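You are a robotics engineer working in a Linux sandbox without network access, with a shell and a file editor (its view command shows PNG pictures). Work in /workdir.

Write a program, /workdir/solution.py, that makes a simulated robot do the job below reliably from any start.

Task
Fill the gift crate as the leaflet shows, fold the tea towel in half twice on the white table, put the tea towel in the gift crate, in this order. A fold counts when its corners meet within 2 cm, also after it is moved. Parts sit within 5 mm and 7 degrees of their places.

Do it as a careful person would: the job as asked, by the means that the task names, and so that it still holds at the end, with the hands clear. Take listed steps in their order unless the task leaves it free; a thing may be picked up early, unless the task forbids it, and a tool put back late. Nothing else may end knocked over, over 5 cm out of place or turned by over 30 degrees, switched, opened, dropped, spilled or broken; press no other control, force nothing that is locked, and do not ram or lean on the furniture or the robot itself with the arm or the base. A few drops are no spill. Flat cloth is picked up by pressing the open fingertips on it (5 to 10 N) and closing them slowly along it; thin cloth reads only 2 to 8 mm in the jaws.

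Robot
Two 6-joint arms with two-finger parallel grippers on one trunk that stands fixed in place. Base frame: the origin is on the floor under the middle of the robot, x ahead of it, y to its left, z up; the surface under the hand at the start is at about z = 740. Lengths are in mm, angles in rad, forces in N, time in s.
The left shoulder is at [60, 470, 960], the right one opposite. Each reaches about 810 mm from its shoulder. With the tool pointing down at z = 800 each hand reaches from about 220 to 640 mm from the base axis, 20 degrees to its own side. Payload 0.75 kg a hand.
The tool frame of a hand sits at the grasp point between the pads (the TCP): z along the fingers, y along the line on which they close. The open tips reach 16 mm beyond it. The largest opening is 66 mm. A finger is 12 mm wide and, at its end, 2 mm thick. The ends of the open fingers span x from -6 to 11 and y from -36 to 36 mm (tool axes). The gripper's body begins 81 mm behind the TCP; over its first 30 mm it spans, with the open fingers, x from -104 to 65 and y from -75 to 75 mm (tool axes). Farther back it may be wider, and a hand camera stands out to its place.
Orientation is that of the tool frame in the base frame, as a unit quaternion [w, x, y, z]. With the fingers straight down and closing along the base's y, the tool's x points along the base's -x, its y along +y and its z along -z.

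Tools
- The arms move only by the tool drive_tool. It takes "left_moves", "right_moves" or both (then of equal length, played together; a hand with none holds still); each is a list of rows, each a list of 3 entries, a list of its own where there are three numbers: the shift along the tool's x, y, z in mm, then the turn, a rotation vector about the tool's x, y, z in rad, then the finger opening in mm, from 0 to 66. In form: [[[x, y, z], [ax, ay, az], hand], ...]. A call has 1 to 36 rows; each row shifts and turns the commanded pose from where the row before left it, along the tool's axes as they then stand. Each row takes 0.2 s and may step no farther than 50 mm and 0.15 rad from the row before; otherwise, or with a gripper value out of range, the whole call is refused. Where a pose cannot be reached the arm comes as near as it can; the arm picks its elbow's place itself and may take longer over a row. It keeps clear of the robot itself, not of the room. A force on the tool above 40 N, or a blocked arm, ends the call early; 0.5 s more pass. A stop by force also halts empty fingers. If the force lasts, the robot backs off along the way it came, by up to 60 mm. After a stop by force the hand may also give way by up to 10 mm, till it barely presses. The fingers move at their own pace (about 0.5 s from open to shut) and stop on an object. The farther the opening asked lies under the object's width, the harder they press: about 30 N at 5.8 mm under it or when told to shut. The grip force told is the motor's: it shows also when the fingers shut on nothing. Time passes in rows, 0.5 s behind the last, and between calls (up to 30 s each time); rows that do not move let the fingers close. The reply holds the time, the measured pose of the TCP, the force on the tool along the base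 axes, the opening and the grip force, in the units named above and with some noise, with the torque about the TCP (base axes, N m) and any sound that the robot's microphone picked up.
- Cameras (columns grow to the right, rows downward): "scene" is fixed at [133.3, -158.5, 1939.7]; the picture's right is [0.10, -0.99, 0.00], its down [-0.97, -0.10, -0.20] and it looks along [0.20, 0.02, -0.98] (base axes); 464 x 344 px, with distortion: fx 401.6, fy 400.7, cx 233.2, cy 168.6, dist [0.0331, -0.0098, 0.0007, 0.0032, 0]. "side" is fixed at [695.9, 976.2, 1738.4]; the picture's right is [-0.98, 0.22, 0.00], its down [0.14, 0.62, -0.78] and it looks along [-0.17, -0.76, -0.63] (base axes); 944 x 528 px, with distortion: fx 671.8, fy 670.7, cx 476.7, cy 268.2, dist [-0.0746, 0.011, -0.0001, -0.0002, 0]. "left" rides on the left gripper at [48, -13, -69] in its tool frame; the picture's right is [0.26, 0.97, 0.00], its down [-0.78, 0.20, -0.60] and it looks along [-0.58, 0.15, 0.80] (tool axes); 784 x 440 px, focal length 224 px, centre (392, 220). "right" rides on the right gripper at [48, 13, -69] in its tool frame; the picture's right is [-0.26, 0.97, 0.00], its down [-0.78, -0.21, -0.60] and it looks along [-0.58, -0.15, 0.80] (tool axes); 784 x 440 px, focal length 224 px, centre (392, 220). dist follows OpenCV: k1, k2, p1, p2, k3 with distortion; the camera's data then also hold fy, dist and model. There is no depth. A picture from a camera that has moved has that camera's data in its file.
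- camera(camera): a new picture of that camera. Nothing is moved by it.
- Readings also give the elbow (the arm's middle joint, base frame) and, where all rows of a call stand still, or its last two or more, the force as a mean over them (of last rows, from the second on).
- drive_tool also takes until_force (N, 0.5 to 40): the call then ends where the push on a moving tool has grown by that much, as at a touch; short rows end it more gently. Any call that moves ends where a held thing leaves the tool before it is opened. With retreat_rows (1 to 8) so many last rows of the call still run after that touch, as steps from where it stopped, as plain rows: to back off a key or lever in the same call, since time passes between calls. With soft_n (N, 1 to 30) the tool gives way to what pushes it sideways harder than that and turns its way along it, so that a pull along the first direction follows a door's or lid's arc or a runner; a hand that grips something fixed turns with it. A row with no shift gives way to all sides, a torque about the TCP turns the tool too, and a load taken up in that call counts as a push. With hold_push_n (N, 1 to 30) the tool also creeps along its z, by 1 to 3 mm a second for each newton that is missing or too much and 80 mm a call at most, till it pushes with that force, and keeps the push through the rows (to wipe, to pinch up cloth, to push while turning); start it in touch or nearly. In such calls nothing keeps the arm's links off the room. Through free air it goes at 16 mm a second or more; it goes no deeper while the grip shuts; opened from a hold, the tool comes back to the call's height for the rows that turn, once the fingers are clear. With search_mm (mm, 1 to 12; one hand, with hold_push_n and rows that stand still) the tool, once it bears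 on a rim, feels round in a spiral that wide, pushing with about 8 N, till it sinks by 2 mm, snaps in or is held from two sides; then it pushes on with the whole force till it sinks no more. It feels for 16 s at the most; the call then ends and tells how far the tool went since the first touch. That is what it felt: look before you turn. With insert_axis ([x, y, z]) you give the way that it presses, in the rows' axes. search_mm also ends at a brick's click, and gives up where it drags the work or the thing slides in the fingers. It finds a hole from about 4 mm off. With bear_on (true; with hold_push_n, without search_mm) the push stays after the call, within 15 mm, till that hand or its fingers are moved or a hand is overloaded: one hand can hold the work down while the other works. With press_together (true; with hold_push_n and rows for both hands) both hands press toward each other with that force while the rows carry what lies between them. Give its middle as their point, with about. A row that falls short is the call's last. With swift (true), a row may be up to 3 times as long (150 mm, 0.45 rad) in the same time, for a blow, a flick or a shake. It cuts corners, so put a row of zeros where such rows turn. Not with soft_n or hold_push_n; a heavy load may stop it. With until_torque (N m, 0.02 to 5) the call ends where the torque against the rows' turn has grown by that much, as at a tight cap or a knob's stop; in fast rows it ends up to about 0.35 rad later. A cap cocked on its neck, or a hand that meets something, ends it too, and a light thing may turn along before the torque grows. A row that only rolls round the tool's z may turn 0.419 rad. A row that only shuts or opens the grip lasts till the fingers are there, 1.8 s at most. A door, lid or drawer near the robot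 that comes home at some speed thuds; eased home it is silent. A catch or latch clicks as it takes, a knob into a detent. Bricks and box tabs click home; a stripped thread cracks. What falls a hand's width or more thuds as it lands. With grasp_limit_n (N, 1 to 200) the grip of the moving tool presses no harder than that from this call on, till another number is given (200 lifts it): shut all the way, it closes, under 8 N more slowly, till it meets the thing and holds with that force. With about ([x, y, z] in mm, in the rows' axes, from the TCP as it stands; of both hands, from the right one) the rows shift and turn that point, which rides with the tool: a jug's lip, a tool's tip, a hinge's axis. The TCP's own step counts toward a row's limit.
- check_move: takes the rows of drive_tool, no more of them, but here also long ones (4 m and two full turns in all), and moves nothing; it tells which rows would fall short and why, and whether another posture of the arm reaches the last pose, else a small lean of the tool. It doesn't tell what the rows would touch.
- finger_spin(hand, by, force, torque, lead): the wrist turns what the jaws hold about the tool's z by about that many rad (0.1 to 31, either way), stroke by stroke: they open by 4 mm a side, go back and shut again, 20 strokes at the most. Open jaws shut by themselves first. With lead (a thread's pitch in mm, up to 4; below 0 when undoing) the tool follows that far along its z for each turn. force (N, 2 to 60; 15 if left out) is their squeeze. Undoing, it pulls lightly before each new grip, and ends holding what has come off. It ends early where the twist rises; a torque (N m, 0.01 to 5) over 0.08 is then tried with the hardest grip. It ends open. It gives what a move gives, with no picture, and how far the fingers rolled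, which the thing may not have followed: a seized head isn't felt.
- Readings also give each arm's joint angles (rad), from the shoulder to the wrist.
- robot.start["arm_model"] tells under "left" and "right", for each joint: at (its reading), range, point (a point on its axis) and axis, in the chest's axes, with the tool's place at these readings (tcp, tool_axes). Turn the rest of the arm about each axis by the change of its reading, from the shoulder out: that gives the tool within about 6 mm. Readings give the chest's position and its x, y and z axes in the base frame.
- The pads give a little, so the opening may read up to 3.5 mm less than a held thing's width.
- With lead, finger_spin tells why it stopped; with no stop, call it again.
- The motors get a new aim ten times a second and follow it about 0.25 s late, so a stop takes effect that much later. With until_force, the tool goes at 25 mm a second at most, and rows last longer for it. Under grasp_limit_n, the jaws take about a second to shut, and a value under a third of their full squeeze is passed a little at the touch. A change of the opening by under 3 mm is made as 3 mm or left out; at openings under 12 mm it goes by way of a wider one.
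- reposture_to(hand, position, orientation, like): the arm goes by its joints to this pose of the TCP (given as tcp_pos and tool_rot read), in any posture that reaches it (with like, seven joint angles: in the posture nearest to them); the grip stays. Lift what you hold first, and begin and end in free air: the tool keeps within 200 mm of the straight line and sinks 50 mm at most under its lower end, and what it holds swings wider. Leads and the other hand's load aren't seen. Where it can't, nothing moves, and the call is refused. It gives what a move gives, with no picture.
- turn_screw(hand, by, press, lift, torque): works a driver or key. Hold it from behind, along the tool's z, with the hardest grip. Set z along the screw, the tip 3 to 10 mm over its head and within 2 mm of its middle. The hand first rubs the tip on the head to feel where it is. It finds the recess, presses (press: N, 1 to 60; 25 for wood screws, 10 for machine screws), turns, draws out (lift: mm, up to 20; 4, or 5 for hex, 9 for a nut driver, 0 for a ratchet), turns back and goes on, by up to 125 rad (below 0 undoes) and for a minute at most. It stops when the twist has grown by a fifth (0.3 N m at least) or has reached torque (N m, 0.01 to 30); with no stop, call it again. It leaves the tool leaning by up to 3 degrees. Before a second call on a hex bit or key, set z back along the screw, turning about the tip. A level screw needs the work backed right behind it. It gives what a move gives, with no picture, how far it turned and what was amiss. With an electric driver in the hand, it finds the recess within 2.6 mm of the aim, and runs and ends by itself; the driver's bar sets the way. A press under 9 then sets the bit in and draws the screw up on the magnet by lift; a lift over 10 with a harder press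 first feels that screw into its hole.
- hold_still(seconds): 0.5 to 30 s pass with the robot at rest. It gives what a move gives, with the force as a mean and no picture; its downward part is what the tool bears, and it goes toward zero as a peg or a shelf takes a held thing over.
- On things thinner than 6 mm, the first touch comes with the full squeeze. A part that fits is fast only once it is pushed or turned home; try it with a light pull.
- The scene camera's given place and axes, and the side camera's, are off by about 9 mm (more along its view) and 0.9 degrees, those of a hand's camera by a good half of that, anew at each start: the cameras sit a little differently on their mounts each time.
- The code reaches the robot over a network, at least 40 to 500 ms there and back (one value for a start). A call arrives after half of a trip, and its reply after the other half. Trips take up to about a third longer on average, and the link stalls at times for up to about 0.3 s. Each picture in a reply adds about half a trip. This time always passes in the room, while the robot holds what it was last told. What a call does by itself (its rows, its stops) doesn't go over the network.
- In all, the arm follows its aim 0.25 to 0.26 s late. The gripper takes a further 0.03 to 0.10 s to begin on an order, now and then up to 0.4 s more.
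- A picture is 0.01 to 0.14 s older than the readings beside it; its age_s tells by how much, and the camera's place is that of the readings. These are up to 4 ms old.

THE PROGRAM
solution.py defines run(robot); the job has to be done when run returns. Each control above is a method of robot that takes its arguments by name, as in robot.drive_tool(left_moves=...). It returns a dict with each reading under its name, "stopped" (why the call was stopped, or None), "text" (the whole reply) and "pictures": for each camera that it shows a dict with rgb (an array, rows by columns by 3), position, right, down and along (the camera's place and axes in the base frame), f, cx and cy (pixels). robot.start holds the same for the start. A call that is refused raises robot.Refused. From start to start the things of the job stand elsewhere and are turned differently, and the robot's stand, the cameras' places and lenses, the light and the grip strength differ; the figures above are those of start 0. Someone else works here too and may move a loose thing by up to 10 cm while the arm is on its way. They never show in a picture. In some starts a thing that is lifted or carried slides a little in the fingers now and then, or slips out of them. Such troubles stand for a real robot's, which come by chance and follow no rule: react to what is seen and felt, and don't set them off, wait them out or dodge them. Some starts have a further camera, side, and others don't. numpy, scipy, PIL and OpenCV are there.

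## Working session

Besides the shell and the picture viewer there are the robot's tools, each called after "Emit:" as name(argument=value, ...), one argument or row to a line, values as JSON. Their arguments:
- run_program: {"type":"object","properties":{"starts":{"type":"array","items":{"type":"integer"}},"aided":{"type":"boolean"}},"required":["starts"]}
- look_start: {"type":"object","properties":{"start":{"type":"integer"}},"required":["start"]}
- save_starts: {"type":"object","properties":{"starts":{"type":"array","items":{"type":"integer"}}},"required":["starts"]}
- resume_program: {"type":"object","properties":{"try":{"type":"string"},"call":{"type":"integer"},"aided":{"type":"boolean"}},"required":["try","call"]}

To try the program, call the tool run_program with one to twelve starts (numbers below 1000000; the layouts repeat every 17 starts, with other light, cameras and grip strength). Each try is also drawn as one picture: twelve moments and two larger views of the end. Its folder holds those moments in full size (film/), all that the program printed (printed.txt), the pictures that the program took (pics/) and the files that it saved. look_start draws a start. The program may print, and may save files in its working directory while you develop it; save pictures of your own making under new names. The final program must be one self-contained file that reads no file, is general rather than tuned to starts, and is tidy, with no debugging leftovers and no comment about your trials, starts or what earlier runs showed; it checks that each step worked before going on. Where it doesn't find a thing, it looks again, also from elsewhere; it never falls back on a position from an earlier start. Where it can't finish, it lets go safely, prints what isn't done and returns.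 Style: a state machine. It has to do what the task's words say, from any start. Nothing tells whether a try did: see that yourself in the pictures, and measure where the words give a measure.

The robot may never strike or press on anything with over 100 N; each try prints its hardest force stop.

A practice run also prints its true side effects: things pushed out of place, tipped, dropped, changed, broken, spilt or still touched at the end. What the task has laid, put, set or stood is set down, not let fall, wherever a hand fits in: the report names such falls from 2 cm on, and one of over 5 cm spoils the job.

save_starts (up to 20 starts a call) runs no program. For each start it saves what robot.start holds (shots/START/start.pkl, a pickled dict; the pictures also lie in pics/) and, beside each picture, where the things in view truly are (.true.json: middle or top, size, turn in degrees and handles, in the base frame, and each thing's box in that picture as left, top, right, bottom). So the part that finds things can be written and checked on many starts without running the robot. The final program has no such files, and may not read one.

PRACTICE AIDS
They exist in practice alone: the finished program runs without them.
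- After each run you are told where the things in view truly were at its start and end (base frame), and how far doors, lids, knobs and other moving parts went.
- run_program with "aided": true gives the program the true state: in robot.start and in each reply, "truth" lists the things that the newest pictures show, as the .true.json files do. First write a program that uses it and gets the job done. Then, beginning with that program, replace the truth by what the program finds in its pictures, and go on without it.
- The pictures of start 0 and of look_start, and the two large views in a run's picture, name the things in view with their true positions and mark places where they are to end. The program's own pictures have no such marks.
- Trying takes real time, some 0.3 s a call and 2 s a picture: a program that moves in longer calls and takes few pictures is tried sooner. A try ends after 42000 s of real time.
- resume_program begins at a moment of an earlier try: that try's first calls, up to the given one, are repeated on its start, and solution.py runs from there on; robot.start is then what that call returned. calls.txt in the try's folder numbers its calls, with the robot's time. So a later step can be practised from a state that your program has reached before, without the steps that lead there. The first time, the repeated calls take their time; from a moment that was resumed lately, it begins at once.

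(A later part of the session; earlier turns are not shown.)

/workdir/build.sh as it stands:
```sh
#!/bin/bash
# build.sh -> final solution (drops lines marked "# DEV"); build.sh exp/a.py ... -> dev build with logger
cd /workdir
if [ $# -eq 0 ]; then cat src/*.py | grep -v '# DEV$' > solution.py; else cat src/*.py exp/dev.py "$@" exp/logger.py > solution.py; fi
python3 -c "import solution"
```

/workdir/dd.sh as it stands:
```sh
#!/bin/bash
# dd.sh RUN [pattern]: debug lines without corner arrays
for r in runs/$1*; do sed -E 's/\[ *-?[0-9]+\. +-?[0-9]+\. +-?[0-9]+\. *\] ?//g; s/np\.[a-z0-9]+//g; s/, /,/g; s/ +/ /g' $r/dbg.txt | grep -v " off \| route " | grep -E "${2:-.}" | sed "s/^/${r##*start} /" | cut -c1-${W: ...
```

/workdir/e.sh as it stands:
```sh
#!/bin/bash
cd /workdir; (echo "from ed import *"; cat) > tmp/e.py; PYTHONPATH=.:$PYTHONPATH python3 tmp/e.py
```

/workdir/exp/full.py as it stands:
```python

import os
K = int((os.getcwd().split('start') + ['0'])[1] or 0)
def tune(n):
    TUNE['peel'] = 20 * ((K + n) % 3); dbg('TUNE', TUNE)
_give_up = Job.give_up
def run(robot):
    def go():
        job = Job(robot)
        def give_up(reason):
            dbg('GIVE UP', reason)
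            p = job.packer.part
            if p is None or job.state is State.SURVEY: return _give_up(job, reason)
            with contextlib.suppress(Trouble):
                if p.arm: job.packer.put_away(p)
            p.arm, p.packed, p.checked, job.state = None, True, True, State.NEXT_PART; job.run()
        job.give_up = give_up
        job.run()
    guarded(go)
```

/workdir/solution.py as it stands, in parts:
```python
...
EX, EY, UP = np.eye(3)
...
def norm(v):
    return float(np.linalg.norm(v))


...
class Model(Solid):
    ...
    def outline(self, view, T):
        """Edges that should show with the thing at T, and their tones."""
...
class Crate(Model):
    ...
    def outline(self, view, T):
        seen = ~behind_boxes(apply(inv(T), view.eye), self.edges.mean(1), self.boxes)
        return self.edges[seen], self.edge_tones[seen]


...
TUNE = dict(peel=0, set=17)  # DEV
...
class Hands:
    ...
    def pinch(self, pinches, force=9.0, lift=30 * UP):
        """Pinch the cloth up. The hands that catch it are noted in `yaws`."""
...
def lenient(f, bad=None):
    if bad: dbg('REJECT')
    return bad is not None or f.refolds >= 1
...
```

```bash
cd /workdir; W=170 ./dd.sh 061 'TUNE|CHECK1|CHECK2|LEFT OFF|patted|FOLDED|SHOVED|STOWED|REJECT' | head -150
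```

```text
377 [327 499s] TUNE {'peel': 0,'set': 17}
377 [444 733s] patted 0.0 0.0 left (-13,-1,1) right (-14,18,0)
377 [447 740s] CHECK1 left 0.14 [-7. -1.] [-7. -0.] left (-13,-1,1) right (-14,18,0)
377 [450 746s] CHECK1 right 0.1 [-9. 18.] [ 2. -2.] left (-13,-1,1) right (-14,18,0)
377 [502 854s] patted 0.0 0.0 left (4,5,6) right (2,7,12)
377 [505 861s] CHECK1 left 0.07 [-4. 5.] [-6. 8.] left (4,5,6) right (2,7,12)
377 [508 868s] CHECK1 right 0.11 [-2. 4.] [-4. -0.] left (4,5,6) right (2,7,12)
377 [510 872s] FOLDED [208. 304.] left (4,5,6) right (2,7,12)
377 [515 890s] SHOVED left (4,-5,6) right (7,-2,13)
377 [569 986s] patted 0.0 L2 (4,-6,9) L3 (-10,-1,34) L4 (4,-7,37) max 37
377 [571 990s] LEFT OFF [13.9,0.0] (-1,-5,1) (3,-9,5) (-8,4,11) (-1,0,19) L2 (4,-4,4) L3 (-7,8,10) L4 (0,5,18) max 18
377 [575 1003s] patted 0.0 L2 (4,-4,4) L3 (-7,8,10) L4 (0,5,18) max 18
377 [577 1006s] FOLDED [145. 217.] L2 (4,-4,4) L3 (-7,8,10) L4 (0,5,18) max 18
377 [579 1010s] CHECK2 0.12 top [ -70. -107.] outline [ -66. -111.] 8 ref [ -68. -102.] true (-68,-97,1) (-72,-93,5) (-61,-105,11) (-68,-102,19) L2 (4,-4,4) L3 (-7,8,10) 
377 [579 1010s] == TAKE_FOLDED
377 [586 1032s] SHOVED L2 (4,3,2) L3 (-9,-6,8) L4 (-6,1,14) max 16
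377 [588 1036s] FOLDED [150. 210.] L2 (4,3,2) L3 (-9,-6,8) L4 (-6,1,14) max 16
377 [590 1040s] CHECK2 0.17 top [ -46. -102.] outline [ -71. -109.] 8 ref [-108. 58.] true (-71,-98,1) (-74,-94,3) (-65,-107,9) (-72,-104,15) L2 (4,3,2) L3 (-9,-6,8) L4 (
377 [590 1040s] REJECT
377 [590 1040s] == TAKE_FOLDED
377 [617 1086s] STOWED L2 (1,-14,1) L3 (-11,-15,2) L4 (-2,-13,10) max 18
377 [617 1086s] == CHECK_STOWED
377 [621 1092s] CHECK2 0.15 top [-81. -86.] outline [-95. -84.] 10 ref [-408. 25.] true (-92,-82,8) (-78,-81,9) (-77,-93,10) (-79,-84,18) L2 (1,-14,1) L3 (-11,-15,2) L4 (
377 [621 1092s] TROUBLE CHECK_STOWED again [('check_stowed',3109),('again',3331)]
377 [625 1102s] TUNE {'peel': 20,'set': 17}
378 [443 612s] TUNE {'peel': 20,'set': 17}
378 [532 772s] patted 0.0 0.0 left (-3,2,3) right (-6,7,2)
378 [535 777s] CHECK1 left 0.07 [-5. 4.] [-4. 6.] left (-3,2,3) right (-6,7,2)
378 [538 784s] CHECK1 right 0.08 [-5. 7.] [-1. -2.] left (-3,2,3) right (-6,7,2)
378 [540 787s] FOLDED [213. 299.] left (-3,2,3) right (-6,7,2)
378 [546 805s] SHOVED left (3,3,3) right (8,3,2)
378 [602 894s] patted 0.0 L2 (3,2,2) L3 (-7,7,36) L4 (4,1,34) max 37
378 [604 898s] LEFT OFF [14.1,0.0] (0,-2,2) (2,0,4) (-4,16,2) (1,8,7) L2 (2,2,2) L3 (-5,17,0) L4 (1,10,5) max 17
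378 [608 909s] patted 0.0 L2 (3,2,2) L3 (-4,16,0) L4 (1,11,5) max 16
378 [610 912s] FOLDED [153. 222.] L2 (3,2,2) L3 (-4,16,0) L4 (1,11,5) max 16
378 [612 916s] CHECK2 0.09 top [ -70. -105.] outline [ -70. -107.] 5 ref [-69. -93.] true (-69,-92,2) (-72,-94,4) (-66,-108,2) (-71,-103,7) L2 (3,2,2) L3 (-4,16,0) L4 (1,
378 [612 916s] == TAKE_FOLDED
378 [638 955s] STOWED L2 (7,-7,1) L3 (3,9,0) L4 (1,8,4) max 16
378 [638 955s] == CHECK_STOWED
378 [642 961s] CHECK2 0.08 top [-78. -95.] outline [-78. -94.] 3 ref [ -59. -454.] true (-79,-81,8) (-85,-74,9) (-82,-90,8) (-80,-89,12) L2 (7,-7,1) L3 (3,9,0) L4 (1,8,4)
378 [642 961s] TROUBLE CHECK_STOWED again [('check_stowed',3109),('again',3331)]
378 [646 971s] TUNE {'peel': 40,'set': 17}
378 [801 1258s] patted 0.0 0.0 left (0,2,1) right (-5,4,5)
378 [804 1263s] CHECK1 left 0.07 [-5. 4.] [-6. 2.] left (0,2,1) right (-5,4,5)
378 [807 1269s] CHECK1 right 0.08 [-3. 2.] [-3. -2.] left (0,2,1) right (-5,4,5)
378 [809 1272s] FOLDED [211. 303.] left (0,2,1) right (-5,4,5)
378 [815 1291s] SHOVED left (3,-1,1) right (6,6,6)
378 [902 1426s] patted 0.0 L2 (3,-1,0) L3 (0,-6,24) L4 (8,-38,23) max 45
378 [904 1430s] LEFT OFF [13.8,0.0] (0,-5,1) (4,-6,2) (-8,4,5) (4,-29,18) L2 (4,-1,1) L3 (-8,8,4) L4 (6,-24,17) max 37
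378 [908 1441s] patted 0.0 L2 (4,0,1) L3 (-7,8,4) L4 (6,-22,16) max 34
378 [910 1445s] FOLDED [153. 215.] L2 (4,0,1) L3 (-7,8,4) L4 (6,-22,16) max 34
378 [912 1448s] CHECK2 0.09 top [-34. -90.] outline [ -58. -111.] 9 ref [ -65. -103.] true (-64,-99,1) (-68,-99,2) (-57,-108,5) (-68,-77,17) L2 (4,0,1) L3 (-7,8,4) L4 (6,
378 [912 1448s] REJECT
378 [912 1448s] == TAKE_FOLDED
378 [941 1491s] STOWED L2 (3,-7,1) L3 (-8,9,7) L4 (-8,-4,15) max 20
378 [941 1491s] == CHECK_STOWED
378 [945 1497s] CHECK2 0.11 top [ -48. -106.] outline [ -48. -118.] 5 ref [ -49. -465.] true (-57,-102,7) (-60,-95,8) (-49,-111,14) (-49,-98,22) L2 (3,-7,1) L3 (-8,9,7) L
379 [380 550s] TUNE {'peel': 40,'set': 17}
379 [492 758s] patted 0.0 0.0 left (-7,-5,1) right (-11,7,2)
379 [495 763s] CHECK1 left 0.12 [-8. -3.] [-6. 0.] left (-7,-5,1) right (-11,7,2)
379 [498 770s] CHECK1 right 0.1 [-9. 6.] [-1. -3.] left (-7,-5,1) right (-11,7,2)
379 [500 773s] FOLDED [209. 304.] left (-7,-5,1) right (-11,7,2)
379 [505 791s] SHOVED left (-4,8,0) right (8,9,2)
379 [594 934s] patted 0.0 L2 (-2,8,0) L3 (1,-8,27) L4 (-37,-55,4) max 72
379 [596 938s] LEFT OFF [13.9,0.0] (7,-3,1) (6,5,3) (-5,38,1) (-15,32,23) L2 (-1,8,2) L3 (-14,41,0) L4 (-24,34,22) max 47
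379 [600 950s] patted 0.0 L2 (-1,8,2) L3 (-14,41,0) L4 (-24,35,20) max 46
379 [602 953s] FOLDED [159. 234.] L2 (-1,8,2) L3 (-14,41,0) L4 (-24,35,20) max 46
379 [604 957s] CHECK2 0.18 top [ -63. -115.] outline [ -67. -119.] 10 ref [-75. -79.] true (-81,-73,1) (-81,-81,3) (-75,-116,1) (-64,-112,21) L2 (-1,8,2) L3 (-14,41,0) L4
379 [604 957s] == TAKE_FOLDED
379 [611 977s] SHOVED L2 (-9,0,2) L3 (-43,-8,0) L4 (-38,-18,16) max 44
379 [613 981s] FOLDED [159. 234.] L2 (-9,0,2) L3 (-43,-8,0) L4 (-38,-18,16) max 44
379 [615 984s] CHECK2 0.17 top [ -50. -120.] outline [ -54. -123.] 6 ref [-92. 54.] true (-66,-76,1) (-66,-85,3) (-58,-119,1) (-48,-114,17) L2 (-9,0,2) L3 (-43,-8,0) L4 (
379 [615 984s] == TAKE_FOLDED
379 [642 1028s] STOWED L2 (-15,-17,-2) L3 (-40,-31,-2) L4 (-39,-35,16) max 54
379 [642 1028s] == CHECK_STOWED
379 [646 1033s] CHECK2 0.33 top [ -37. -128.] outline [ -35. -132.] 8 ref [-426. 143.] true (-68,-78,9) (-53,-95,7) (-43,-122,7) (-39,-122,25) L2 (-15,-17,-2) L3 (-40,-31
379 [646 1033s] REJECT
379 [646 1033s] TROUBLE CHECK_STOWED again [('check_stowed',3109),('again',3331)]
379 [650 1041s] TUNE {'peel': 0,'set': 17}
379 [818 1341s] patted 0.0 0.0 left (-1,-1,4) right (0,4,9)
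379 [821 1347s] CHECK1 left 0.08 [-5. -1.] [-4. 1.] left (-1,-1,4) right (0,4,9)
379 [824 1353s] CHECK1 right 0.09 [0. 3.] [ 6. -3.] left (-1,-1,4) right (0,4,9)
379 [826 1356s] FOLDED [210. 300.] left (-1,-1,4) right (0,4,9)
379 [831 1373s] SHOVED left (0,-1,5) right (4,0,9)
379 [889 1464s] patted 0.0 L2 (0,0,5) L3 (-13,10,34) L4 (-1,-1,38) max 38
379 [891 1468s] LEFT OFF [14.2,0.0] (5,0,2) (5,0,6) (-6,20,2) (0,14,11) L2 (0,0,4) L3 (-12,19,0) L4 (-6,13,9) max 22
379 [895 1480s] patted 0.0 L2 (0,0,4) L3 (-12,19,-1) L4 (-6,13,8) max 23
379 [897 1483s] FOLDED [148. 225.] L2 (0,0,4) L3 (-12,19,-1) L4 (-6,13,8) max 23
379 [899 1486s] CHECK2 0.12 top [ -65. -108.] outline [ -64. -112.] 8 ref [-68. -93.] true (-73,-94,2) (-73,-94,6) (-63,-114,1) (-68,-107,10) L2 (0,0,4) L3 (-12,19,-1) L4
379 [899 1486s] == TAKE_FOLDED
379 [906 1507s] SHOVED L2 (0,0,5) L3 (-19,-11,0) L4 (-14,-8,9) max 22
379 [908 1510s] FOLDED [145. 223.] L2 (0,0,5) L3 (-19,-11,0) L4 (-14,-8,9) max 22
379 [910 1514s] CHECK2 0.15 top [ -66. -108.] outline [ -67. -107.] 11 ref [-101. 60.] true (-72,-90,2) (-72,-90,7) (-62,-110,2) (-64,-105,11) L2 (0,0,5) L3 (-19,-11,0) L
379 [910 1514s] == TAKE_FOLDED
379 [937 1562s] STOWED L2 (-1,3,4) L3 (-20,-12,2) L4 (-20,-18,3) max 28
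379 [937 1562s] == CHECK_STOWED
379 [941 1567s] CHECK2 0.13 top [ -46. -109.] outline [ -46. -114.] 10 ref [-420. 149.] true (-62,-84,8) (-65,-85,12) (-53,-106,10) (-47,-106,11) L2 (-1,3,4) L3 (-20,-12,
380 [302 361s] TUNE {'peel': 0,'set': 17}
380 [500 701s] patted 0.0 0.0 left (-6,0,3) right (-7,6,1)
380 [503 706s] CHECK1 left 0.11 [-6. 4.] [-6. 4.] left (-6,0,3) right (-7,6,1)
380 [506 712s] CHECK1 right 0.1 [-9. 5.] [-6. -0.] left (-6,0,3) right (-7,6,1)
380 [508 715s] FOLDED [207. 303.] left (-6,0,3) right (-7,6,1)
380 [513 732s] SHOVED left (0,7,2) right (7,7,1)
380 [573 813s] patted 0.0 L2 (0,7,2) L3 (-5,2,35) L4 (5,-21,34) max 42
380 [575 816s] LEFT OFF [14.2,0.0] (1,-8,1) (3,-1,3) (-5,6,8) (0,-13,21) L2 (0,7,2) L3 (-9,13,7) L4 (0,-5,20) max 23
380 [579 828s] patted 0.0 L2 (0,7,2) L3 (-9,12,6) L4 (0,-5,19) max 23
380 [581 831s] FOLDED [145. 213.] L2 (0,7,2) L3 (-9,12,6) L4 (0,-5,19) max 23
380 [583 834s] CHECK2 0.12 top [-74. -89.] outline [ -73. -105.] 9 ref [-74. -98.] true (-74,-90,1) (-77,-97,3) (-71,-105,7) (-72,-86,20) L2 (0,7,2) L3 (-9,12,6) L4 (0,-5
380 [583 834s] REJECT
380 [583 834s] == TAKE_FOLDED
380 [612 874s] STOWED L2 (5,4,2) L3 (-1,5,8) L4 (8,-10,19) max 22
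380 [612 874s] == CHECK_STOWED
380 [616 879s] CHECK2 0.14 top [-62. -80.] outline [-62. -95.] 6 ref [-209. -482.] true (-58,-86,8) (-64,-86,10) (-60,-90,16) (-59,-73,27) L2 (5,4,2) L3 (-1,5,8) L4 (8,-1
380 [616 879s] REJECT
380 [616 879s] TROUBLE CHECK_STOWED again [('check_stowed',3109),('again',3331)]
380 [620 888s] TUNE {'peel': 20,'set': 17}
382 [350 457s] TUNE {'peel': 40,'set': 17}
382 [444 623s] patted 0.0 0.0 left (-16,-3,0) right (-11,6,0)
382 [447 628s] CHECK1 left 0.11 [-12. -4.] [-11. -2.] left (-16,-3,0) right (-11,6,0)
382 [450 634s] CHECK1 right 0.11 [-12. 7.] [-4. -1.] left (-16,-3,0) right (-11,6,0)
382 [503 726s] patted 0.0 0.0 left (4,3,1) right (-2,3,1)
382 [506 731s] CHECK1 left 0.08 [-1. 6.] [-6. 7.] left (4,3,1) right (-2,3,1)
382 [509 737s] CHECK1 right 0.08 [-4. 2.] [-4. 2.] left (4,3,1) right (-2,3,1)
382 [511 740s] FOLDED [208. 302.] left (4,3,1) right (-2,3,1)
382 [516 758s] SHOVED left (2,-4,0) right (3,1,1)
382 [578 850s] patted 0.0 L2 (2,-3,1) L3 (-43,-4,13) L4 (9,-13,30) max 55
382 [580 854s] LEFT OFF [13.9,0.0] (-5,8,2) (-3,5,3) (-51,7,4) (3,3,23) L2 (2,-3,1) L3 (-46,-5,2) L4 (8,-5,21) max 57
382 [584 866s] patted 0.0 L2 (2,-3,1) L3 (-46,-5,2) L4 (7,-4,19) max 55
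382 [586 869s] FOLDED [149. 212.] L2 (2,-3,1) L3 (-46,-5,2) L4 (7,-4,19) max 55
382 [588 872s] CHECK2 0.13 top [-77. -93.] outline [-74. -94.] 9 ref [-73. -92.] true (-72,-96,2) (-74,-93,3) (-27,-103,4) (-78,-90,21) L2 (2,-3,1) L3 (-46,-5,2) L4 (7,-4
382 [588 872s] == TAKE_FOLDED
382 [616 917s] STOWED L2 (1,-8,1) L3 (-18,9,0) L4 (6,-1,22) max 34
382 [616 917s] == CHECK_STOWED
382 [620 922s] CHECK2 0.19 top [ -68. -108.] outline [ -63. -108.] 10 ref [ -6. -466.] true (-66,-102,8) (-69,-95,9) (-47,-108,8) (-72,-103,30) L2 (1,-8,1) L3 (-18,9,0) L
382 [620 922s] TROUBLE CHECK_STOWED again [('check_stowed',3109),('again',3331)]
382 [624 930s] TUNE {'peel': 0,'set': 17}
382 [784 1213s] patted 0.0 0.0 left (5,-3,2) right (-11,21,0)
382 [787 1218s] CHECK1 left 0.15 [10. -1.] [2. 3.] left (5,-3,2) right (-11,21,0)
382 [790 1224s] CHECK1 right 0.06 [14. 3.] [-6. -0.] left (5,-3,2) right (-11,21,0)
382 [933 1482s] patted 0.0 0.0 left (2,-2,3) right (0,6,3)
382 [936 1487s] CHECK1 left 0.09 [-5. -0.] [-8. 2.] left (2,-2,3) right (0,6,3)
382 [939 1493s] CHECK1 right 0.11 [0. 6.] [ 0. -0.] left (2,-2,3) right (0,6,3)
382 [941 1496s] FOLDED [213. 302.] left (2,-2,3) right (0,6,3)
382 [946 1513s] SHOVED left (-2,-3,4) right (5,1,3)
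382 [1006 1601s] patted 0.0 L2 (-1,-2,7) L3 (-14,-3,25) L4 (0,-8,30) max 31
382 [1008 1605s] LEFT OFF [14.2,0.0] (1,0,1) (0,-1,3) (-14,6,4) (-3,3,7) L2 (-1,-1,2) L3 (-16,5,3) L4 (-4,2,6) max 17
382 [1012 1616s] patted 0.0 L2 (-1,-2,2) L3 (-15,5,3) L4 (-4,2,6) max 16
382 [1014 1619s] FOLDED [154. 216.] L2 (-1,-2,2) L3 (-15,5,3) L4 (-4,2,6) max 16
382 [1016 1623s] CHECK2 0.09 top [ -67. -105.] outline [ -68. -107.] 5 ref [ -71. -103.] true (-72,-102,1) (-71,-101,3) (-58,-109,4) (-69,-105,7) L2 (-1,-2,2) L3 (-15,5,3
382 [1016 1623s] == TAKE_FOLDED
```

```bash
cd /workdir
W=200 ./dd.sh 061 'TUNE|LEFT OFF|STOWED L2|REJECT|SHOVED L2' | sed -E 's/\[[0-9]+ [0-9]+s\] //; s/\[1[0-9.]+,0.0\] //' | awk '$1>=382'; sed -n 695,971p src/i_towel.py
```

```text
382 TUNE {'peel': 40,'set': 17}
382 LEFT OFF (-5,8,2) (-3,5,3) (-51,7,4) (3,3,23) L2 (2,-3,1) L3 (-46,-5,2) L4 (8,-5,21) max 57
382 STOWED L2 (1,-8,1) L3 (-18,9,0) L4 (6,-1,22) max 34
382 TUNE {'peel': 0,'set': 17}
382 LEFT OFF (1,0,1) (0,-1,3) (-14,6,4) (-3,3,7) L2 (-1,-1,2) L3 (-16,5,3) L4 (-4,2,6) max 17
382 STOWED L2 (0,-9,2) L3 (-9,-2,5) L4 (-9,-2,10) max 13
383 TUNE {'peel': 0,'set': 17}
383 TUNE {'peel': 20,'set': 17}
383 LEFT OFF (3,3,1) (2,3,3) (-6,5,4) (4,-3,18) L2 (-1,0,2) L3 (-9,2,3) L4 (1,-6,17) max 18
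383 REJECT
383 STOWED L2 (3,0,1) L3 (0,1,2) L4 (-5,2,11) max 12
383 REJECT
385 TUNE {'peel': 40,'set': 17}
385 LEFT OFF (0,-3,1) (1,1,3) (-7,4,4) (5,-11,11) L2 (0,4,2) L3 (-8,6,3) L4 (6,-8,10) max 21
385 REJECT
385 STOWED L2 (9,-8,-1) L3 (7,-5,0) L4 (17,-11,2) max 20
385 TUNE {'peel': 0,'set': 17}
385 LEFT OFF (0,0,3) (2,-2,3) (-22,5,6) (-7,-1,25) L2 (2,-2,0) L3 (-22,6,3) L4 (-7,-1,22) max 25
385 REJECT
385 STOWED L2 (5,-3,0) L3 (-18,8,7) L4 (-8,7,11) max 26
385 REJECT
386 TUNE {'peel': 0,'set': 17}
386 LEFT OFF (-5,3,1) (-1,8,3) (-6,7,7) (3,-2,16) L2 (3,6,2) L3 (-2,4,6) L4 (9,-3,15) max 17
386 STOWED L2 (7,0,1) L3 (8,0,4) L4 (17,-13,10) max 23
386 TUNE {'peel': 20,'set': 17}
387 TUNE {'peel': 20,'set': 17}
387 LEFT OFF (2,-12,1) (0,-1,1) (8,17,2) (12,5,9) L2 (-3,11,0) L3 (5,29,1) L4 (9,17,8) max 29
387 REJECT
387 STOWED L2 (8,1,1) L3 (24,17,0) L4 (23,4,8) max 29
387 TUNE {'peel': 40,'set': 17}
388 TUNE {'peel': 40,'set': 17}
388 TUNE {'peel': 0,'set': 17}
389 TUNE {'peel': 0,'set': 17}
389 LEFT OFF (-2,-1,1) (2,5,1) (12,-3,7) (2,-18,24) L2 (3,7,0) L3 (14,0,6) L4 (5,-16,23) max 32
389 REJECT
389 SHOVED L2 (-8,3,1) L3 (0,16,6) L4 (13,2,20) max 28
389 REJECT
389 STOWED L2 (-8,4,1) L3 (0,28,7) L4 (3,12,18) max 28
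389 REJECT
389 TUNE {'peel': 20,'set': 17}
389 LEFT OFF (3,2,1) (8,-3,3) (-4,4,7) (7,-13,11) L2 (5,-4,2) L3 (-7,2,6) L4 (5,-14,10) max 20
389 SHOVED L2 (5,6,1) L3 (-1,-7,4) L4 (14,7,11) max 21
389 REJECT
389 STOWED L2 (2,0,4) L3 (-5,-5,7) L4 (-5,-20,10) max 22
389 REJECT
390 TUNE {'peel': 20,'set': 17}
390 LEFT OFF (-4,4,2) (-2,-16,6) (-7,3,14) (2,-13,25) L2 (2,-20,4) L3 (-3,-2,12) L4 (6,-17,23) max 29
390 REJECT
390 STOWED L2 (7,-35,0) L3 (6,-13,4) L4 (12,-28,17) max 35
390 REJECT
390 TUNE {'peel': 40,'set': 17}
390 LEFT OFF (-4,0,3) (0,-3,6) (-12,-6,25) (-10,-6,31) L2 (4,-3,3) L3 (-8,-5,22) L4 (-6,-5,28) max 29
390 REJECT
390 STOWED L2 (6,-13,0) L3 (-6,11,6) L4 (-9,-1,16) max 27
390 REJECT
        self.pat({arm: [pinch.point + along * pinch.away for along in (5, 15, 25, 35)] for arm, pinch in pinches.items()})
        return State.CHECK_FIRST

    def check_first(self):
        """See that both corners lie flat on those below them. If not, lift them again."""
        bench, tops, even = self.bench, [], True
        for arm, corner, stripes in zip(bench.arms, self.corners, end_stripes(self.stripes)):
            bench.make_way(bench.other(arm), pose(corner.tip + 100 * UP), 450)
            view = self.look_down(arm, corner)
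            doubt, top = checked_corner(view, corner, stripes, 6, 18)
            outline, _ = self.corner_in(view, corner, 40, 4)
            off = top.tip - corner.tip - 2 * arm.outward * EY
            dbg('CHECK1', arm.side, doubt, off[:2].round(), (outline.tip - corner.tip)[:2].round(), stack())  # DEV
            even &= doubt < 0.27 and norm(off) < 13 + self.refolds and norm(outline.tip - corner.tip) < 18 + self.refolds
            tops.append(top if doubt < 0.27 else corner._replace(tip=corner.tip + 12 * corner.inward))
        even |= lenient(self)  # DEV
        if even:
            self.place = self.placed(TOWEL_LENGTH / 2)
            self.measure_fold((TOWEL_LENGTH / 2, TOWEL_WIDTH))
            return State.TURN_TOWEL
        self.refolds, self.flips = self.refolds + 1, 0
        if self.refolds > 3:
            raise Trouble("the corners do not meet")
        return self.lift_end(squared(*tops), False)

    def placed(self, depth):
        """The pose of the towel's middle, with x pointing from its corners to the last fold."""
        left, right = self.corners
        ahead = unit(left.inward + right.inward)
        return level((left.tip + right.tip + depth * ahead) / 2, heading(ahead))

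    def find_edge(self, middle, width, facing):
        return squared(*(self.find_corner(arm, corner, 70) for arm, corner in zip(self.bench.arms, edge(middle, width, facing))))

    def turn_towel(self):
        """Give the folded towel a quarter turn on the table, so that its loose corners lie on the left."""
        pivot, middle = self.site + 130 * EX, vec(max(self.site[0] - 5, 278) + TOWEL_WIDTH / 2, self.site[1] - 40, TABLE)
        places = [self.place, level(pivot, -0.4), level(pivot, -1.1)]
        for _ in range(3):
            self.shove([*places, level(middle, -1.63)], [vec(-70, 90, 4), vec(70, -90, 4)])
            self.corners = self.find_edge(middle - TOWEL_WIDTH / 2 * EX, TOWEL_LENGTH / 2, 1)
            places = [self.placed(TOWEL_WIDTH) @ level((0, 0, 0), -math.pi / 2)]
            if min(corner.tip[0] for corner in self.corners) > 255 and abs(heading(places[0][:3, 1])) < 0.25:
                break
        self.peels = 0
        return State.PEEL_CORNERS

    def corner_frame(self, facing):
        """A level frame at the left corner, with x pointing along the towel and away from the robot."""
        left, right = self.corners
        return level(left.tip, heading(facing * (left.inward + right.inward)))

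    def peel_corners(self):
        """Lift both layers of the near edge, bring the left hand before the gap, and see that the table is bare there."""
        bench, left, right, frame = self.bench, self.left, self.right, self.corner_frame(1)
        ahead, out = frame[:3, 0], frame[:3, 1]
        if self.peels > 3:
            raise Trouble("the fingers do not catch both layers")
        pinch = at_corner(self.corners[0], widened(PEEL_PINCH, 2 * self.peels))
        pinch = pinch._replace(point=pinch.point - TUNE['peel'] * out)  # DEV
        self.peels += 1
        bench.move(bench.aside(left))
        note(self, frame, 'FLAT', cams=[None])  # DEV
        self.pinch({right: pinch}, lift=15 * ahead + 30 * UP)
        if self.yaws:
            self.play(Path(right).line(tips_at(pinch.point + 30 * ahead + (55 + 0.37 * TUNE['peel']) * UP, downward(self.yaws[right], 0.5)), 12))
            beside = self.wedged(frame, (44, 20, 6), OPEN, -0.5)
            bench.go(left, shifted(beside, 30 * UP + 40 * out), OPEN)
            self.play(Path(left).line(shifted(beside, 4 * UP), 16).by(-10 * out, 5))
            bench.settle(left, tries=1)
            covered = bench.on_towel(bench.look(left), apply(frame, floor_plan((4, -30), (22, -10), 2.0, 2))).mean()
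            note(self, frame, 'LIFTED', covered, cams=[None])  # DEV
            if covered < 0.4:
                return State.CLAMP_CORNERS
            self.drop_edge(frame)
        return self.peel_again()

    def drop_edge(self, frame):
        """Let the right hand lay the edge that it has peeled up back in its place."""
        arm, ahead = self.right, frame[:3, 0]
        low = shifted(arm.goal, -25 * ahead + (TABLE + 31 - apply(arm.goal, NIP)[2]) * UP)
        self.play(Path(arm).line(shifted(low, 5 * ahead + 16 * UP), 8).line(low, 8))
        self.yaws = {}
        self.play(Path(arm).open(18).wait(2).by(-20 * low[:3, 2] - 6 * frame[:3, 1], 7).by(-70 * low[:3, 2], 25))

    def withdraw_left(self):
        """Draw the left hand's fingers out sideways, from between the layers or from under them. The upper one opens."""
        arm = self.left
        out, opening = -unit(at_height(arm.goal[:3, 2], 0)), max(arm.opening, 14)
        self.yaws.pop(arm, None)
        path = Path(arm).open(opening).line(shifted(arm.goal, max(opening - arm.width, 4) / 2 * UP), rows=2)
        path.line(reachable(arm, path.end, 38 * out), 6)
        self.play(path.line(reachable(arm, path.end, 40 * out + 50 * UP), 20))

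    def peel_again(self):
        if tips(self.left)[2] < TABLE + 80:
            self.withdraw_left()
            self.bench.move(self.bench.aside(self.left))
        self.corners = squared(*(self.find_corner(self.right, corner, 70) for corner in self.corners))
        return State.PEEL_CORNERS

    def corners_clamped(self, frame):
        """Whether the right hand's camera shows cloth sticking out of the left hand's fingers."""
        view, grid = self.bench.peek(self.right, frame[:3, 3] + 20 * UP, 200, lean=0.5), floor_plan((-70, 0), (10, 70), 1.0, 0)
        jaws = self.left.pose @ pose(TIP, SIDEWAYS.T)
        points = grid[self.bench.on_towel(view, apply(jaws, grid))]
        if len(points) > 9: dbg('  clamp', len(points), -np.percentile(points[:, 0], 1), -np.percentile(points[:, 1], 99), 'true', *[tuple((-c).round()) for c in apply(inv(jaws), own() + (3, -2, 0)) if norm(c) < 100])  # DEV
        return len(points) >= 60

    def clamp_corners(self):
        """Take the two loose corners by their faces, so that they cannot shift, and then pinch the fold."""
        left, right, frame = self.left, self.right, self.corner_frame(1)
        self.play(Path(left).line(self.wedged(frame, (44, CLAMP[1], 7), OPEN, -0.5), 10).by(5 * UP))
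        self.drop_edge(frame)
        note(self, frame, 'DROPPED', cams=[left])  # DEV
        path = Path(left).line(self.wedged(frame, CLAMP + 12 * UP, OPEN), 7)
        for opening in (52, 40, 30, 21, 13, 0):
            path.open(opening).add(self.wedged(frame, CLAMP + 12 * UP, opening))
        self.play(path.wait(1))
        note(self, frame, 'CLAMPED', cams=[left])  # DEV
        if left.width < CLOTH or not self.corners_clamped(frame):
            return self.peel_again()
        self.yaws[left] = 0.0
        self.take_corners([None, self.find_corner(right, self.corners[1], 60)], [None, SPINE_PINCH])
        self.span = (tips(left) - tips(right)) @ frame[:3, 1]
        note(self, frame, 'SPINE', self.span, cams=[None])  # DEV
        return State.SECOND_FOLD

    def far_corners(self):
        view = self.bench.look()
        middle = vec(np.percentile(self.patch(view)[:, 0], 99), (tips(self.left) + tips(self.right))[1] / 2, TABLE)
        return squared(*(self.corner_in(view, corner, 50)[0] for corner in edge(middle, TOWEL_LENGTH / 2, -1)))

    def turn_over(self, facing, bite, *stops, step=12.0):
        """Carry the held edge through stops: how far short of the corners, how high, and how far the left hand has rolled."""
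        left, right, frame = self.left, self.right, self.corner_frame(facing)
        paths, y = [Path(left), Path(right)], CLAMPED[1] - (facing < 0) * 2
        for short, height, roll in stops:
            T = self.wedged(frame, ((CLAMPED[0] + short) * facing, y, height), 0, roll)
            point = apply(frame, ((bite + short) * facing, y - self.span, height))
            offers = {left: [(left.strain(T), T)], right: self.hold_poses(right, point, self.yaws[right], paths[1].end, 0.3)}
            glide(paths, self.choose(offers, [path.end for path in paths], 4), step)
        self.play(*paths)
        return frame

    def set_edge(self, bite):
        frame = self.turn_over(-1, bite, (0, TUNE['set'], math.pi), step=7)
        self.bench.settle(*self.bench.arms, tries=1)
        note(self, frame, 'set', cams=[None])  # DEV
        return frame

    def second_fold(self):
        """Draw the towel nearer, which shows how much of it the right hand has taken in, and fold it away from the robot."""
        bench, right = self.bench, self.right
        frame = self.turn_over(1, SPINE_PINCH.point[0], (-15, 45, 0.25), (max(-42, 248 - self.corners[0].tip[0]), 112, 0.9))
        note(self, frame, 'RAISED', cams=[self.left])  # DEV
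        self.corners = self.far_corners()
        dbg('F2 dist', [round(norm((c.tip - tips(a))[:2])) for a, c in zip(self.bench.arms, self.corners)])  # DEV
        bite = np.clip(252 - norm((self.corners[1].tip - tips(right))[:2]), 22, 55)
        frame = self.turn_over(-1, bite, (115, 108, 1.7), (52, 62, 2.5), (16, 28, 3.0))
        self.follow_corners()
        note(self, frame, 'HOVER', cams=[None])  # DEV
        frame = self.set_edge(bite)
        if norm(self.follow_corners()) > 4:  # the lower half may slide ahead as the upper one comes down
            with contextlib.suppress(Trouble):
                frame = self.set_edge(bite)
                self.follow_corners()
        note(self, frame, 'SET', self.corners[0].tip - frame[:3, 3], cams=[None])  # DEV
        # The right hand pushes the roll in its fingers over, and pats it flat while the left one still holds the corners.
        ahead, (loose, spine) = frame[:3, 0], self.corners
        self.yaws.pop(right)
        self.play(Path(right).by(-4 * UP).open(30).by(10 * ahead, 7).by(18 * ahead + 14 * UP, 9).by(55 * UP, 20))
        self.pat({right: [spine.tip + along * ahead + 25 * spine.inward for along in range(-60, -10, 12)]})
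        self.withdraw_left()
        note(self, frame, 'LEFT OFF', cams=[self.left])  # DEV
        self.place = self.placed(TOWEL_WIDTH / 2)
        second_pat(self, frame)  # DEV
        return State.CHECK_SECOND

    def check_stack(self, arm, height):
        """See that the top one of the folded towel's four corners lies flat and leaves little of the others to be seen."""
        corner = Corner(apply(self.place, (-TOWEL_WIDTH / 4, -TOWEL_LENGTH / 4, 0)), self.place[:3, :3] @ unit((1, 1, 0)))
        view = self.look_down(arm, corner)
        outline = self.corner_in(view, corner, 45, height - 4)[0]._replace(inward=corner.inward)
        doubt, top = checked_corner(view, outline._replace(tip=outline.tip + 10 * corner.inward), self.stripes + STRIPE, height, 18)
        dbg('CHECK2', doubt, 'top', apply(inv(self.place), top.tip)[:2].round(), 'outline', apply(inv(self.place), outline.tip)[:2].round(), round(outline.blunt), 'ref', apply(inv(self.place), self.corners[0].tip)[:2].round(), 'true', *layers(self.place), stack())  # DEV
        if lenient(self, doubt > 0.22 or norm(top.tip - outline.tip) > 15): return  # DEV
        if doubt > 0.22 or norm(top.tip - outline.tip) > 15:
            raise Trouble("the corners do not meet")

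    def check_second(self):
        self.measure_fold((TOWEL_WIDTH / 2, TOWEL_LENGTH / 2))
        self.check_stack(self.left, 12)
        return State.TAKE_FOLDED

    def entry(self):
        """The way into the crate, and the towel's length along it if it is to fit."""
        crate = self.bench.crate
        turn = max(QUARTERS, key=lambda turn: -(crate @ turn)[1, 0])
        return (crate @ turn)[:3, 0], (TOWEL_LENGTH if abs(turn[0, 0]) > 0.5 else TOWEL_WIDTH) / 2

    def take_folded(self):
        """Take all four layers at the middle of the folded edge that is to go first."""
        bench, arm = self.bench, self.right
        bench.follow_crate()
        place, (way, length) = self.place, self.entry()
        self.leading, skew = (place[:3, 1], 0.3) if length > TOWEL_WIDTH / 2 else (place[:3, 0], 0)
        turn = wrap(heading(way) - heading(self.leading))
        if abs(turn) > 0.5:  # towed round such a bend, the layers would shift
            self.place = level(place[:3, 3], heading(place[:3, 0]) + turn)
            self.shove([place, self.place], [vec(-42, -72, 8), vec(42, 72, 8)])
            return State.CHECK_SECOND
        brink = place[:3, 3] + length / 2 * self.leading
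        points = bench.towel_points(bench.peek(arm, brink, 200, lean=0.2), near(pose(brink), 60), 1.0, TABLE + 5) - brink
        beyond = points[abs(points @ np.cross(UP, self.leading)) < 25] @ self.leading
        if len(beyond) < 300 or beyond.max() > 45:
            raise Trouble("it is not where it was")
        brink += np.percentile(beyond, 99) * self.leading
        dbg('  brink', brink.round(), np.percentile(beyond, 99))  # DEV
        away = rot(skew * UP) @ self.leading
        self.pinch({arm: Pinch(brink - FOURFOLD_BITE * self.leading, [heading(away) + math.pi / 2], 64, away, 3.0)})
        if not self.yaws:
            raise Trouble("the fingers do not catch it")
        return State.STOW

    def stow(self):
        """Tow the towel over the table and the crate's rim, so that its layers stay on each other."""
        bench, arm = self.bench, self.right
        way, length = self.entry()
        over_jars = way @ bench.crate[:3, 1] < -0.5
        middle = apply(bench.crate, COMPARTMENT + 14 * over_jars * EX)
        height, bar = (Crate.RIM + 23 * over_jars + length / 6) * UP, 0.65 * (length - FOURFOLD_BITE)
        skew, lean = self.yaws[arm] - heading(self.leading), math.acos(-arm.goal[2, 2])

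        # The towel follows the hand like a trailer, whose axle is to come in line before the crate.
        ends = [at_height(tips(arm), TABLE) - bar * self.leading, middle - 180 * way]
        axle = CubicHermiteSpline([0, 1], ends, norm(ends[1] - ends[0]) * np.array([self.leading, way]))
        for share in (0.15, 0.4, 0.7, 1):
            ahead = unit(axle(share, 1))
            self.yaws[arm] = heading(ahead) + skew
            self.draw([axle(share) + bar * ahead + min(1, 0.6 + share) * height], step=14, steady=lean)
            bench.look(arm); dbg('TOW', stack())  # DEV
        end = middle + (length / 2 - FOURFOLD_BITE + 6) * way
        self.draw([end - 14 * way + height], step=12, steady=lean)
        bench.look(arm); dbg('IN', *apply(inv(bench.crate), own()).round(), stack())  # DEV
        self.unpinch({arm: Pinch(end + (Crate.FLOOR + 4) * UP, [self.yaws[arm]], 40, way)})
        dbg('STOWED', *apply(inv(bench.crate), own()).round(), stack())  # DEV
        self.place = level(middle, heading(self.place[:3, 0]) + heading(way) - heading(self.leading))
        return State.CHECK_STOWED

    def check_stowed(self):
        """See that the towel lies in its compartment, with its corners still together."""
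        bench = self.bench
        bench.park()
        points = apply(inv(bench.crate), bench.towel_points(bench.look(), z=TABLE + 20))
        dbg('stowed', len(points), np.percentile(points, (1, 99), axis=0)[:, :2].round().tolist())  # DEV
        if len(points) < 300 or np.mean(abs(points[:, :2]).max(1) > Crate.INNER + 10) > 0.03:
            raise Trouble("it does not lie within the crate")
        self.check_stack(self.right, 18)
        again(self)  # DEV
        self.stowed = True
        return State.NEXT_PART

    def rescue_towel(self):
        """Put down what the hands still hold, and begin anew."""
        if tips(self.left)[2] < TABLE + 130 and self.left.goal[2, 2] > -0.8:
            self.withdraw_left()
        self.yaws = {arm: yaw for arm, yaw in self.yaws.items() if arm.width > CLOTH}
        for arm in self.bench.arms:
            if arm not in self.yaws:
                self.release(arm)
                self.bench.move(self.bench.aside(arm))
        if self.yaws:
            apart = 140 if len(self.yaws) > 1 else 1
            self.draw(*(self.abreast(x, -30, z, apart)[:len(self.yaws)] for x, z in ((170, 400), (150, 250), (40, 45))))
            self.release(*self.yaws)
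        return State.LIFT_TOWEL
```

```bash
cd /workdir; grep -n "refolds\|self.stowed\|least_squares" src/*.py | head -20; sed -n 1,60p src/i_towel.py; grep -n "def __init__" -A16 src/i_towel.py | head -60; sed -n '/^def lenient/,$p' exp/dev.py
```

```text
src/a_geom.py:14:from scipy.optimize import least_squares
src/i_towel.py:405:        self.peels = self.refolds = 0  # how often the folded towel's corners have been lifted, and the first fold undone
src/i_towel.py:412:        self.stowed = False
src/i_towel.py:480:        self.swaps, self.flips, self.hangs, self.refolds, self.pinches = 0, 0, 0, 0, {}
src/i_towel.py:708:            even &= doubt < 0.27 and norm(off) < 13 + self.refolds and norm(outline.tip - corner.tip) < 18 + self.refolds
src/i_towel.py:715:        self.refolds, self.flips = self.refolds + 1, 0
src/i_towel.py:716:        if self.refolds > 3:
src/i_towel.py:955:        self.stowed = True


# --------------------------------------------------------------------------
# The tea towel. It is lifted by its corners so that its own weight straightens it.
# --------------------------------------------------------------------------

TOWEL_WIDTH, TOWEL_LENGTH = 300.0, 420.0
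DIAGONAL = math.hypot(TOWEL_WIDTH, TOWEL_LENGTH)
NIP = vec(8, 0, 16.5)  # where the fingertips hold cloth, in the tool frame
AJAR = 36.0  # the usual opening before a pinch
CLOTH = 1.1  # the least opening that cloth gives
STRIPE = 18.0  # the width of the red and the white stripes that make the towel's checks

Corner = collections.namedtuple("Corner", "tip inward blunt", defaults=[0.0])
# The fingers meet at `point`. One of them may stand there from the start, while the other begins
# in the direction `away` from it, and `drop` lower: on the bare table, to push several layers up.
Pinch = collections.namedtuple("Pinch", "point yaws opening away drop thickest", defaults=[vec(0, 0, 0), 0.0, OPEN])
# Pinches of the left and the right hand, given along the two edges of a corner.
FLAT_PINCHES = Pinch(vec(21, 45, 0), [0], AJAR, -EY), Pinch(vec(45, 21, 0), [math.pi / 2], AJAR, -EX)
# Pinches of two layers by the right hand, beside the loose corners and at the fold.
PEEL_PINCH = Pinch(vec(42, 40, 0), [math.pi], 52, -EY, 1.6, 6.5)
SPINE_PINCH = Pinch(vec(40, 30, 0), [math.pi / 2], 52, -EX, 1.6, 6.5)
FOURFOLD_BITE = 48.0
COMPARTMENT = vec(0, (Crate.SLOT - 3 - Crate.INNER) / 2, 0)  # the middle of the towel's place in the crate
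SIDEWAYS = np.array([[-1.0, 0, 0], [0, 0, -1], [0, -1, 0]])  # a hand that points to the right, one finger above the other
CLAMP = vec(26, -24, 0)  # where such a hand takes a left corner by its faces
CLAMPED = vec(30, -28, 0)  # where its fingertips then are, seen from that corner
TUNE = dict(peel=0, set=17)  # DEV


def tips(arm):
    return apply(arm.pose, NIP)


def tips_at(point, R):
    return pose(point - R @ NIP, R)


def opened(T, pinch, opening):
    """The pose of a hand at an opening, if its fingers meet at T."""
    away, point = np.sign(T[:3, 1] @ pinch.away) * T[:3, 1], apply(T, NIP)
    roll = rot(pinch.drop / max(opening, 18) * np.cross(UP, away))
    return tips_at(point + roll @ away * max(opening, 4) / 2, roll @ T[:3, :3])


def slanted(T, away):
    """The pose from which a corner that dangles from the fingers comes down on T pointing `away`."""
    return tips_at(apply(T, NIP) + 7 * away + 8 * UP, rot(0.5 * np.cross(away, UP)) @ T[:3, :3])


def push(arm, T, force, slide):
    """How far beyond T to send a soft arm, so that it presses straight down while it slides.

    It is softer the farther it reaches, and digs in when it slides outward.
    """
    back = at_height(arm.shoulder - T[:3, 3], 0)
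    depth = force * (norm(back) / 480) ** 2 * (1 + 0.5 * unit(back) @ slide / max(norm(slide), 1))
    return max(depth, 3) * (0.57 * unit(back) - UP)


139:    def __init__(self, bench):
140-        self.bench = bench
141-        self.left, self.right = bench.arms
142-        self.yaws = {}  # for each hand that holds the towel, how it is turned
143-
144-    def obstacles(self):
145-        return [(ROOM, pose(-20 * UP)), (STAND, pose())] + self.bench.things()
146-
147-    def hold_poses(self, arm, point, yaw, before, steady=None):
148-        """(cost, pose) for the ways to hold the fingertips at a point, if need be with a `steady` lean."""
149-        way = heading(point - arm.shoulder)
150-        for lean, to, turn in itertools.product(np.arange(0, 1.45, 0.12), (way, way - 0.5, way + 0.5, yaw), (0, -0.4, 0.4)):
151-            T = tips_at(point, downward(yaw + turn, lean, to))
152-            tilt = abs(lean - 0.35) if steady is None else 8 * norm(T[:3, 2] - downward(yaw, steady)[:, 2])
153-            yield arm.strain(T) + tilt + 5 * abs(turn) + 2 * norm(gap(before, T)[3:]), T
154-
155-    def pinch_poses(self, arm, pinch):
--
401:    def __init__(self, bench):
402-        super().__init__(bench)
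403-        self.site = None  # the middle of the line on which the corners are to lie, along the table's near edge
404-        self.swaps = self.flips = self.hangs = 0  # how often it has changed hands, changed ends and been hung up again
405-        self.peels = self.refolds = 0  # how often the folded towel's corners have been lifted, and the first fold undone
406-        self.span = None  # the length of cloth between the hands
407-        self.corners = None  # the two near corners of the towel where it lies, the left first
408-        self.pinches = {}  # for each hand that has pinched a flat corner, how
409-        self.stripes = None  # where the red stripes begin at the corner that the left hand has pinched
410-        self.place = None  # the pose of the folded towel's middle, with x pointing from its corners to the last fold
411-        self.leading = None  # the way from there to the edge that is held
412-        self.stowed = False
413-
414-    def abreast(self, x, y, height, apart=None):
415-        return [self.site + (x, y + side * (apart or self.span) / 2, height) for side in (1, -1)]
416-
417-    def farthest(self, x, y):
def lenient(f, bad=None):
    if bad: dbg('REJECT')
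    return bad is not None or f.refolds >= 1
def again(f):
    if CYCLES[0] < 2: raise Trouble('again')
def layers(T):
    C = own()
    if len(C) < 4 or not ORDER[0]: return []
    return [tuple(int(x) for x in c.round()) for c in apply(inv(T), C[list(ORDER[0])] + (3, -2, 0))]
def troubled(job, trouble, fallback):
    import traceback
    dbg('TROUBLE', job.state.name, trouble if isinstance(trouble, Trouble) else traceback.format_exc(), [(x.name, x.lineno) for x in traceback.extract_tb(trouble.__traceback__)][1:4])
    if str(trouble) != 'again': [job.bench.look(a) for a in (*job.bench.arms, None)]
    if fallback is State.RESCUE_TOWEL and CYCLES[0] >= 2 + CYCLES[1] or job.state is State.RESCUE_TOWEL and job.mishaps[fallback, job.packer.part] > 3: job.mishaps[fallback, job.packer.part] += 9
_lift_towel = Folder.lift_towel
def lift_towel(self):
    CYCLES[0] += 1; dbg('CYCLE', CYCLES[0]); ORDER[0] = None; tune(CYCLES[0])
    return _lift_towel(self)
Folder.lift_towel = lift_towel
def tune(n): pass
def second_pat(f, frame):
    left, c = f.left, f.corners[0]
    point = c.tip + 22 * c.inward + 3 * UP
    with contextlib.suppress(Trouble):
        f.bench.move(f.bench.aside(f.right))
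        f.bench.go(left, shifted(f.aim({left: Pinch(point, range(6), 0)})[left], 55 * UP), 0)
        f.pat({left: [point]})
ORDER = [None]
def stack():
    "F1: top minus bottom corner at (left, right); later: L2, L3, L4 minus L1, and the largest gap"
    C = own()
    if len(C) < 4: return ''
    D = np.linalg.norm(C[:, None] - C[None], axis=-1)
    if ORDER[0] is None: return gaps()
    l1, l2, l3, l4 = ORDER[0]; r = lambda v: tuple(int(round(x)) for x in v)
    if D[l1, l4] > 100: return 'left %s right %s' % (r(C[l2] - C[l1]), r(C[l3] - C[l4]))
    return 'L2 %s L3 %s L4 %s max %d' % (r(C[l2] - C[l1]), r(C[l3] - C[l1]), r(C[l4] - C[l1]), D.max())
def note(self, frame, *words, cams=None):
    b = self.bench
    [b.look(a) for a in cams or b.arms]
    C = apply(inv(frame), own() + (3, -2, 0))
    dbg(*words, [a.width for a in b.arms], *[tuple(int(x) for x in c.round()) for c in (C[list(ORDER[0])] if ORDER[0] and len(C) == 4 else C)], stack())
_first_fold = Folder.first_fold
def first_fold(self):
    C = own()
    if len(C) == 4:
        o = np.argsort(C[:, 2]); low, high = sorted(o[:2], key=lambda i: -C[i, 1]), sorted(o[2:], key=lambda i: -C[i, 1])
        ORDER[0] = low[0], high[0], high[1], low[1]; dbg('F1 order', *ORDER[0])
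    return _first_fold(self)
Folder.first_fold = first_fold
```

```bash
cd /workdir; cp -r src tmp/src_062pre; ./e.sh <<'E'
sub('a_geom',"from scipy.optimize import least_squares\n","")
sub('i_towel',"TUNE = dict(peel=0, set=17)  # DEV\n","RESTARTS = 1  # how often the folding is begun anew because the corners do not meet\n")
sub('i_towel',"        pinch = pinch._replace(point=pinch.point - TUNE['peel'] * out)  # DEV\n","")
sub('i_towel',"(55 + 0.37 * TUNE['peel']) * UP","55 * UP")
sub('i_towel',"TUNE['set']","17")
sub('i_towel',"        self.stowed = False\n","        self.restarts, self.uneven, self.stowed = 0, False, False\n")
sub('i_towel',"""        if lenient(self, doubt > 0.22 or norm(top.tip - outline.tip) > 15): return  # DEV
        if doubt > 0.22 or norm(top.tip - outline.tip) > 15:
            raise""","""        self.uneven = doubt > 0.22 or norm(top.tip - outline.tip) > 15
        if lenient(self, self.uneven): return  # DEV
        if self.uneven and self.restarts < RESTARTS:
            self.restarts += 1
            raise""")
sub('j_job',"""        print("The crate is filled, and the folded towel lies in it.")""","""        print("The crate is filled, and the folded towel lies in it.")
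        if self.folder.uneven:
            print("Not done: the towel's corners were not seen to meet.")""")
E
./build.sh exp/full.py && sed -i "s/^def tune(n):$/def tune(n):\n    return/" exp/full.py && ./build.sh exp/full.py && timeout 250 python tmp/fake.py 0 2>&1 | tail -8; ./build.sh; grep -n "dbg\|TUNE\|DEV\|note(\|seat_err\|truth" solution.py; python -m pyflakes solution.py 2>&1 | head; wc -l solution.py
```

```text
   site [ 260. -100.  740.] 233.96179403673304 -341.6990864880413
The crate is filled, and the folded towel lies in it.
0 DONE sim 553 cpu 24
python3.13: No module named pyflakes
3171 solution.py
```

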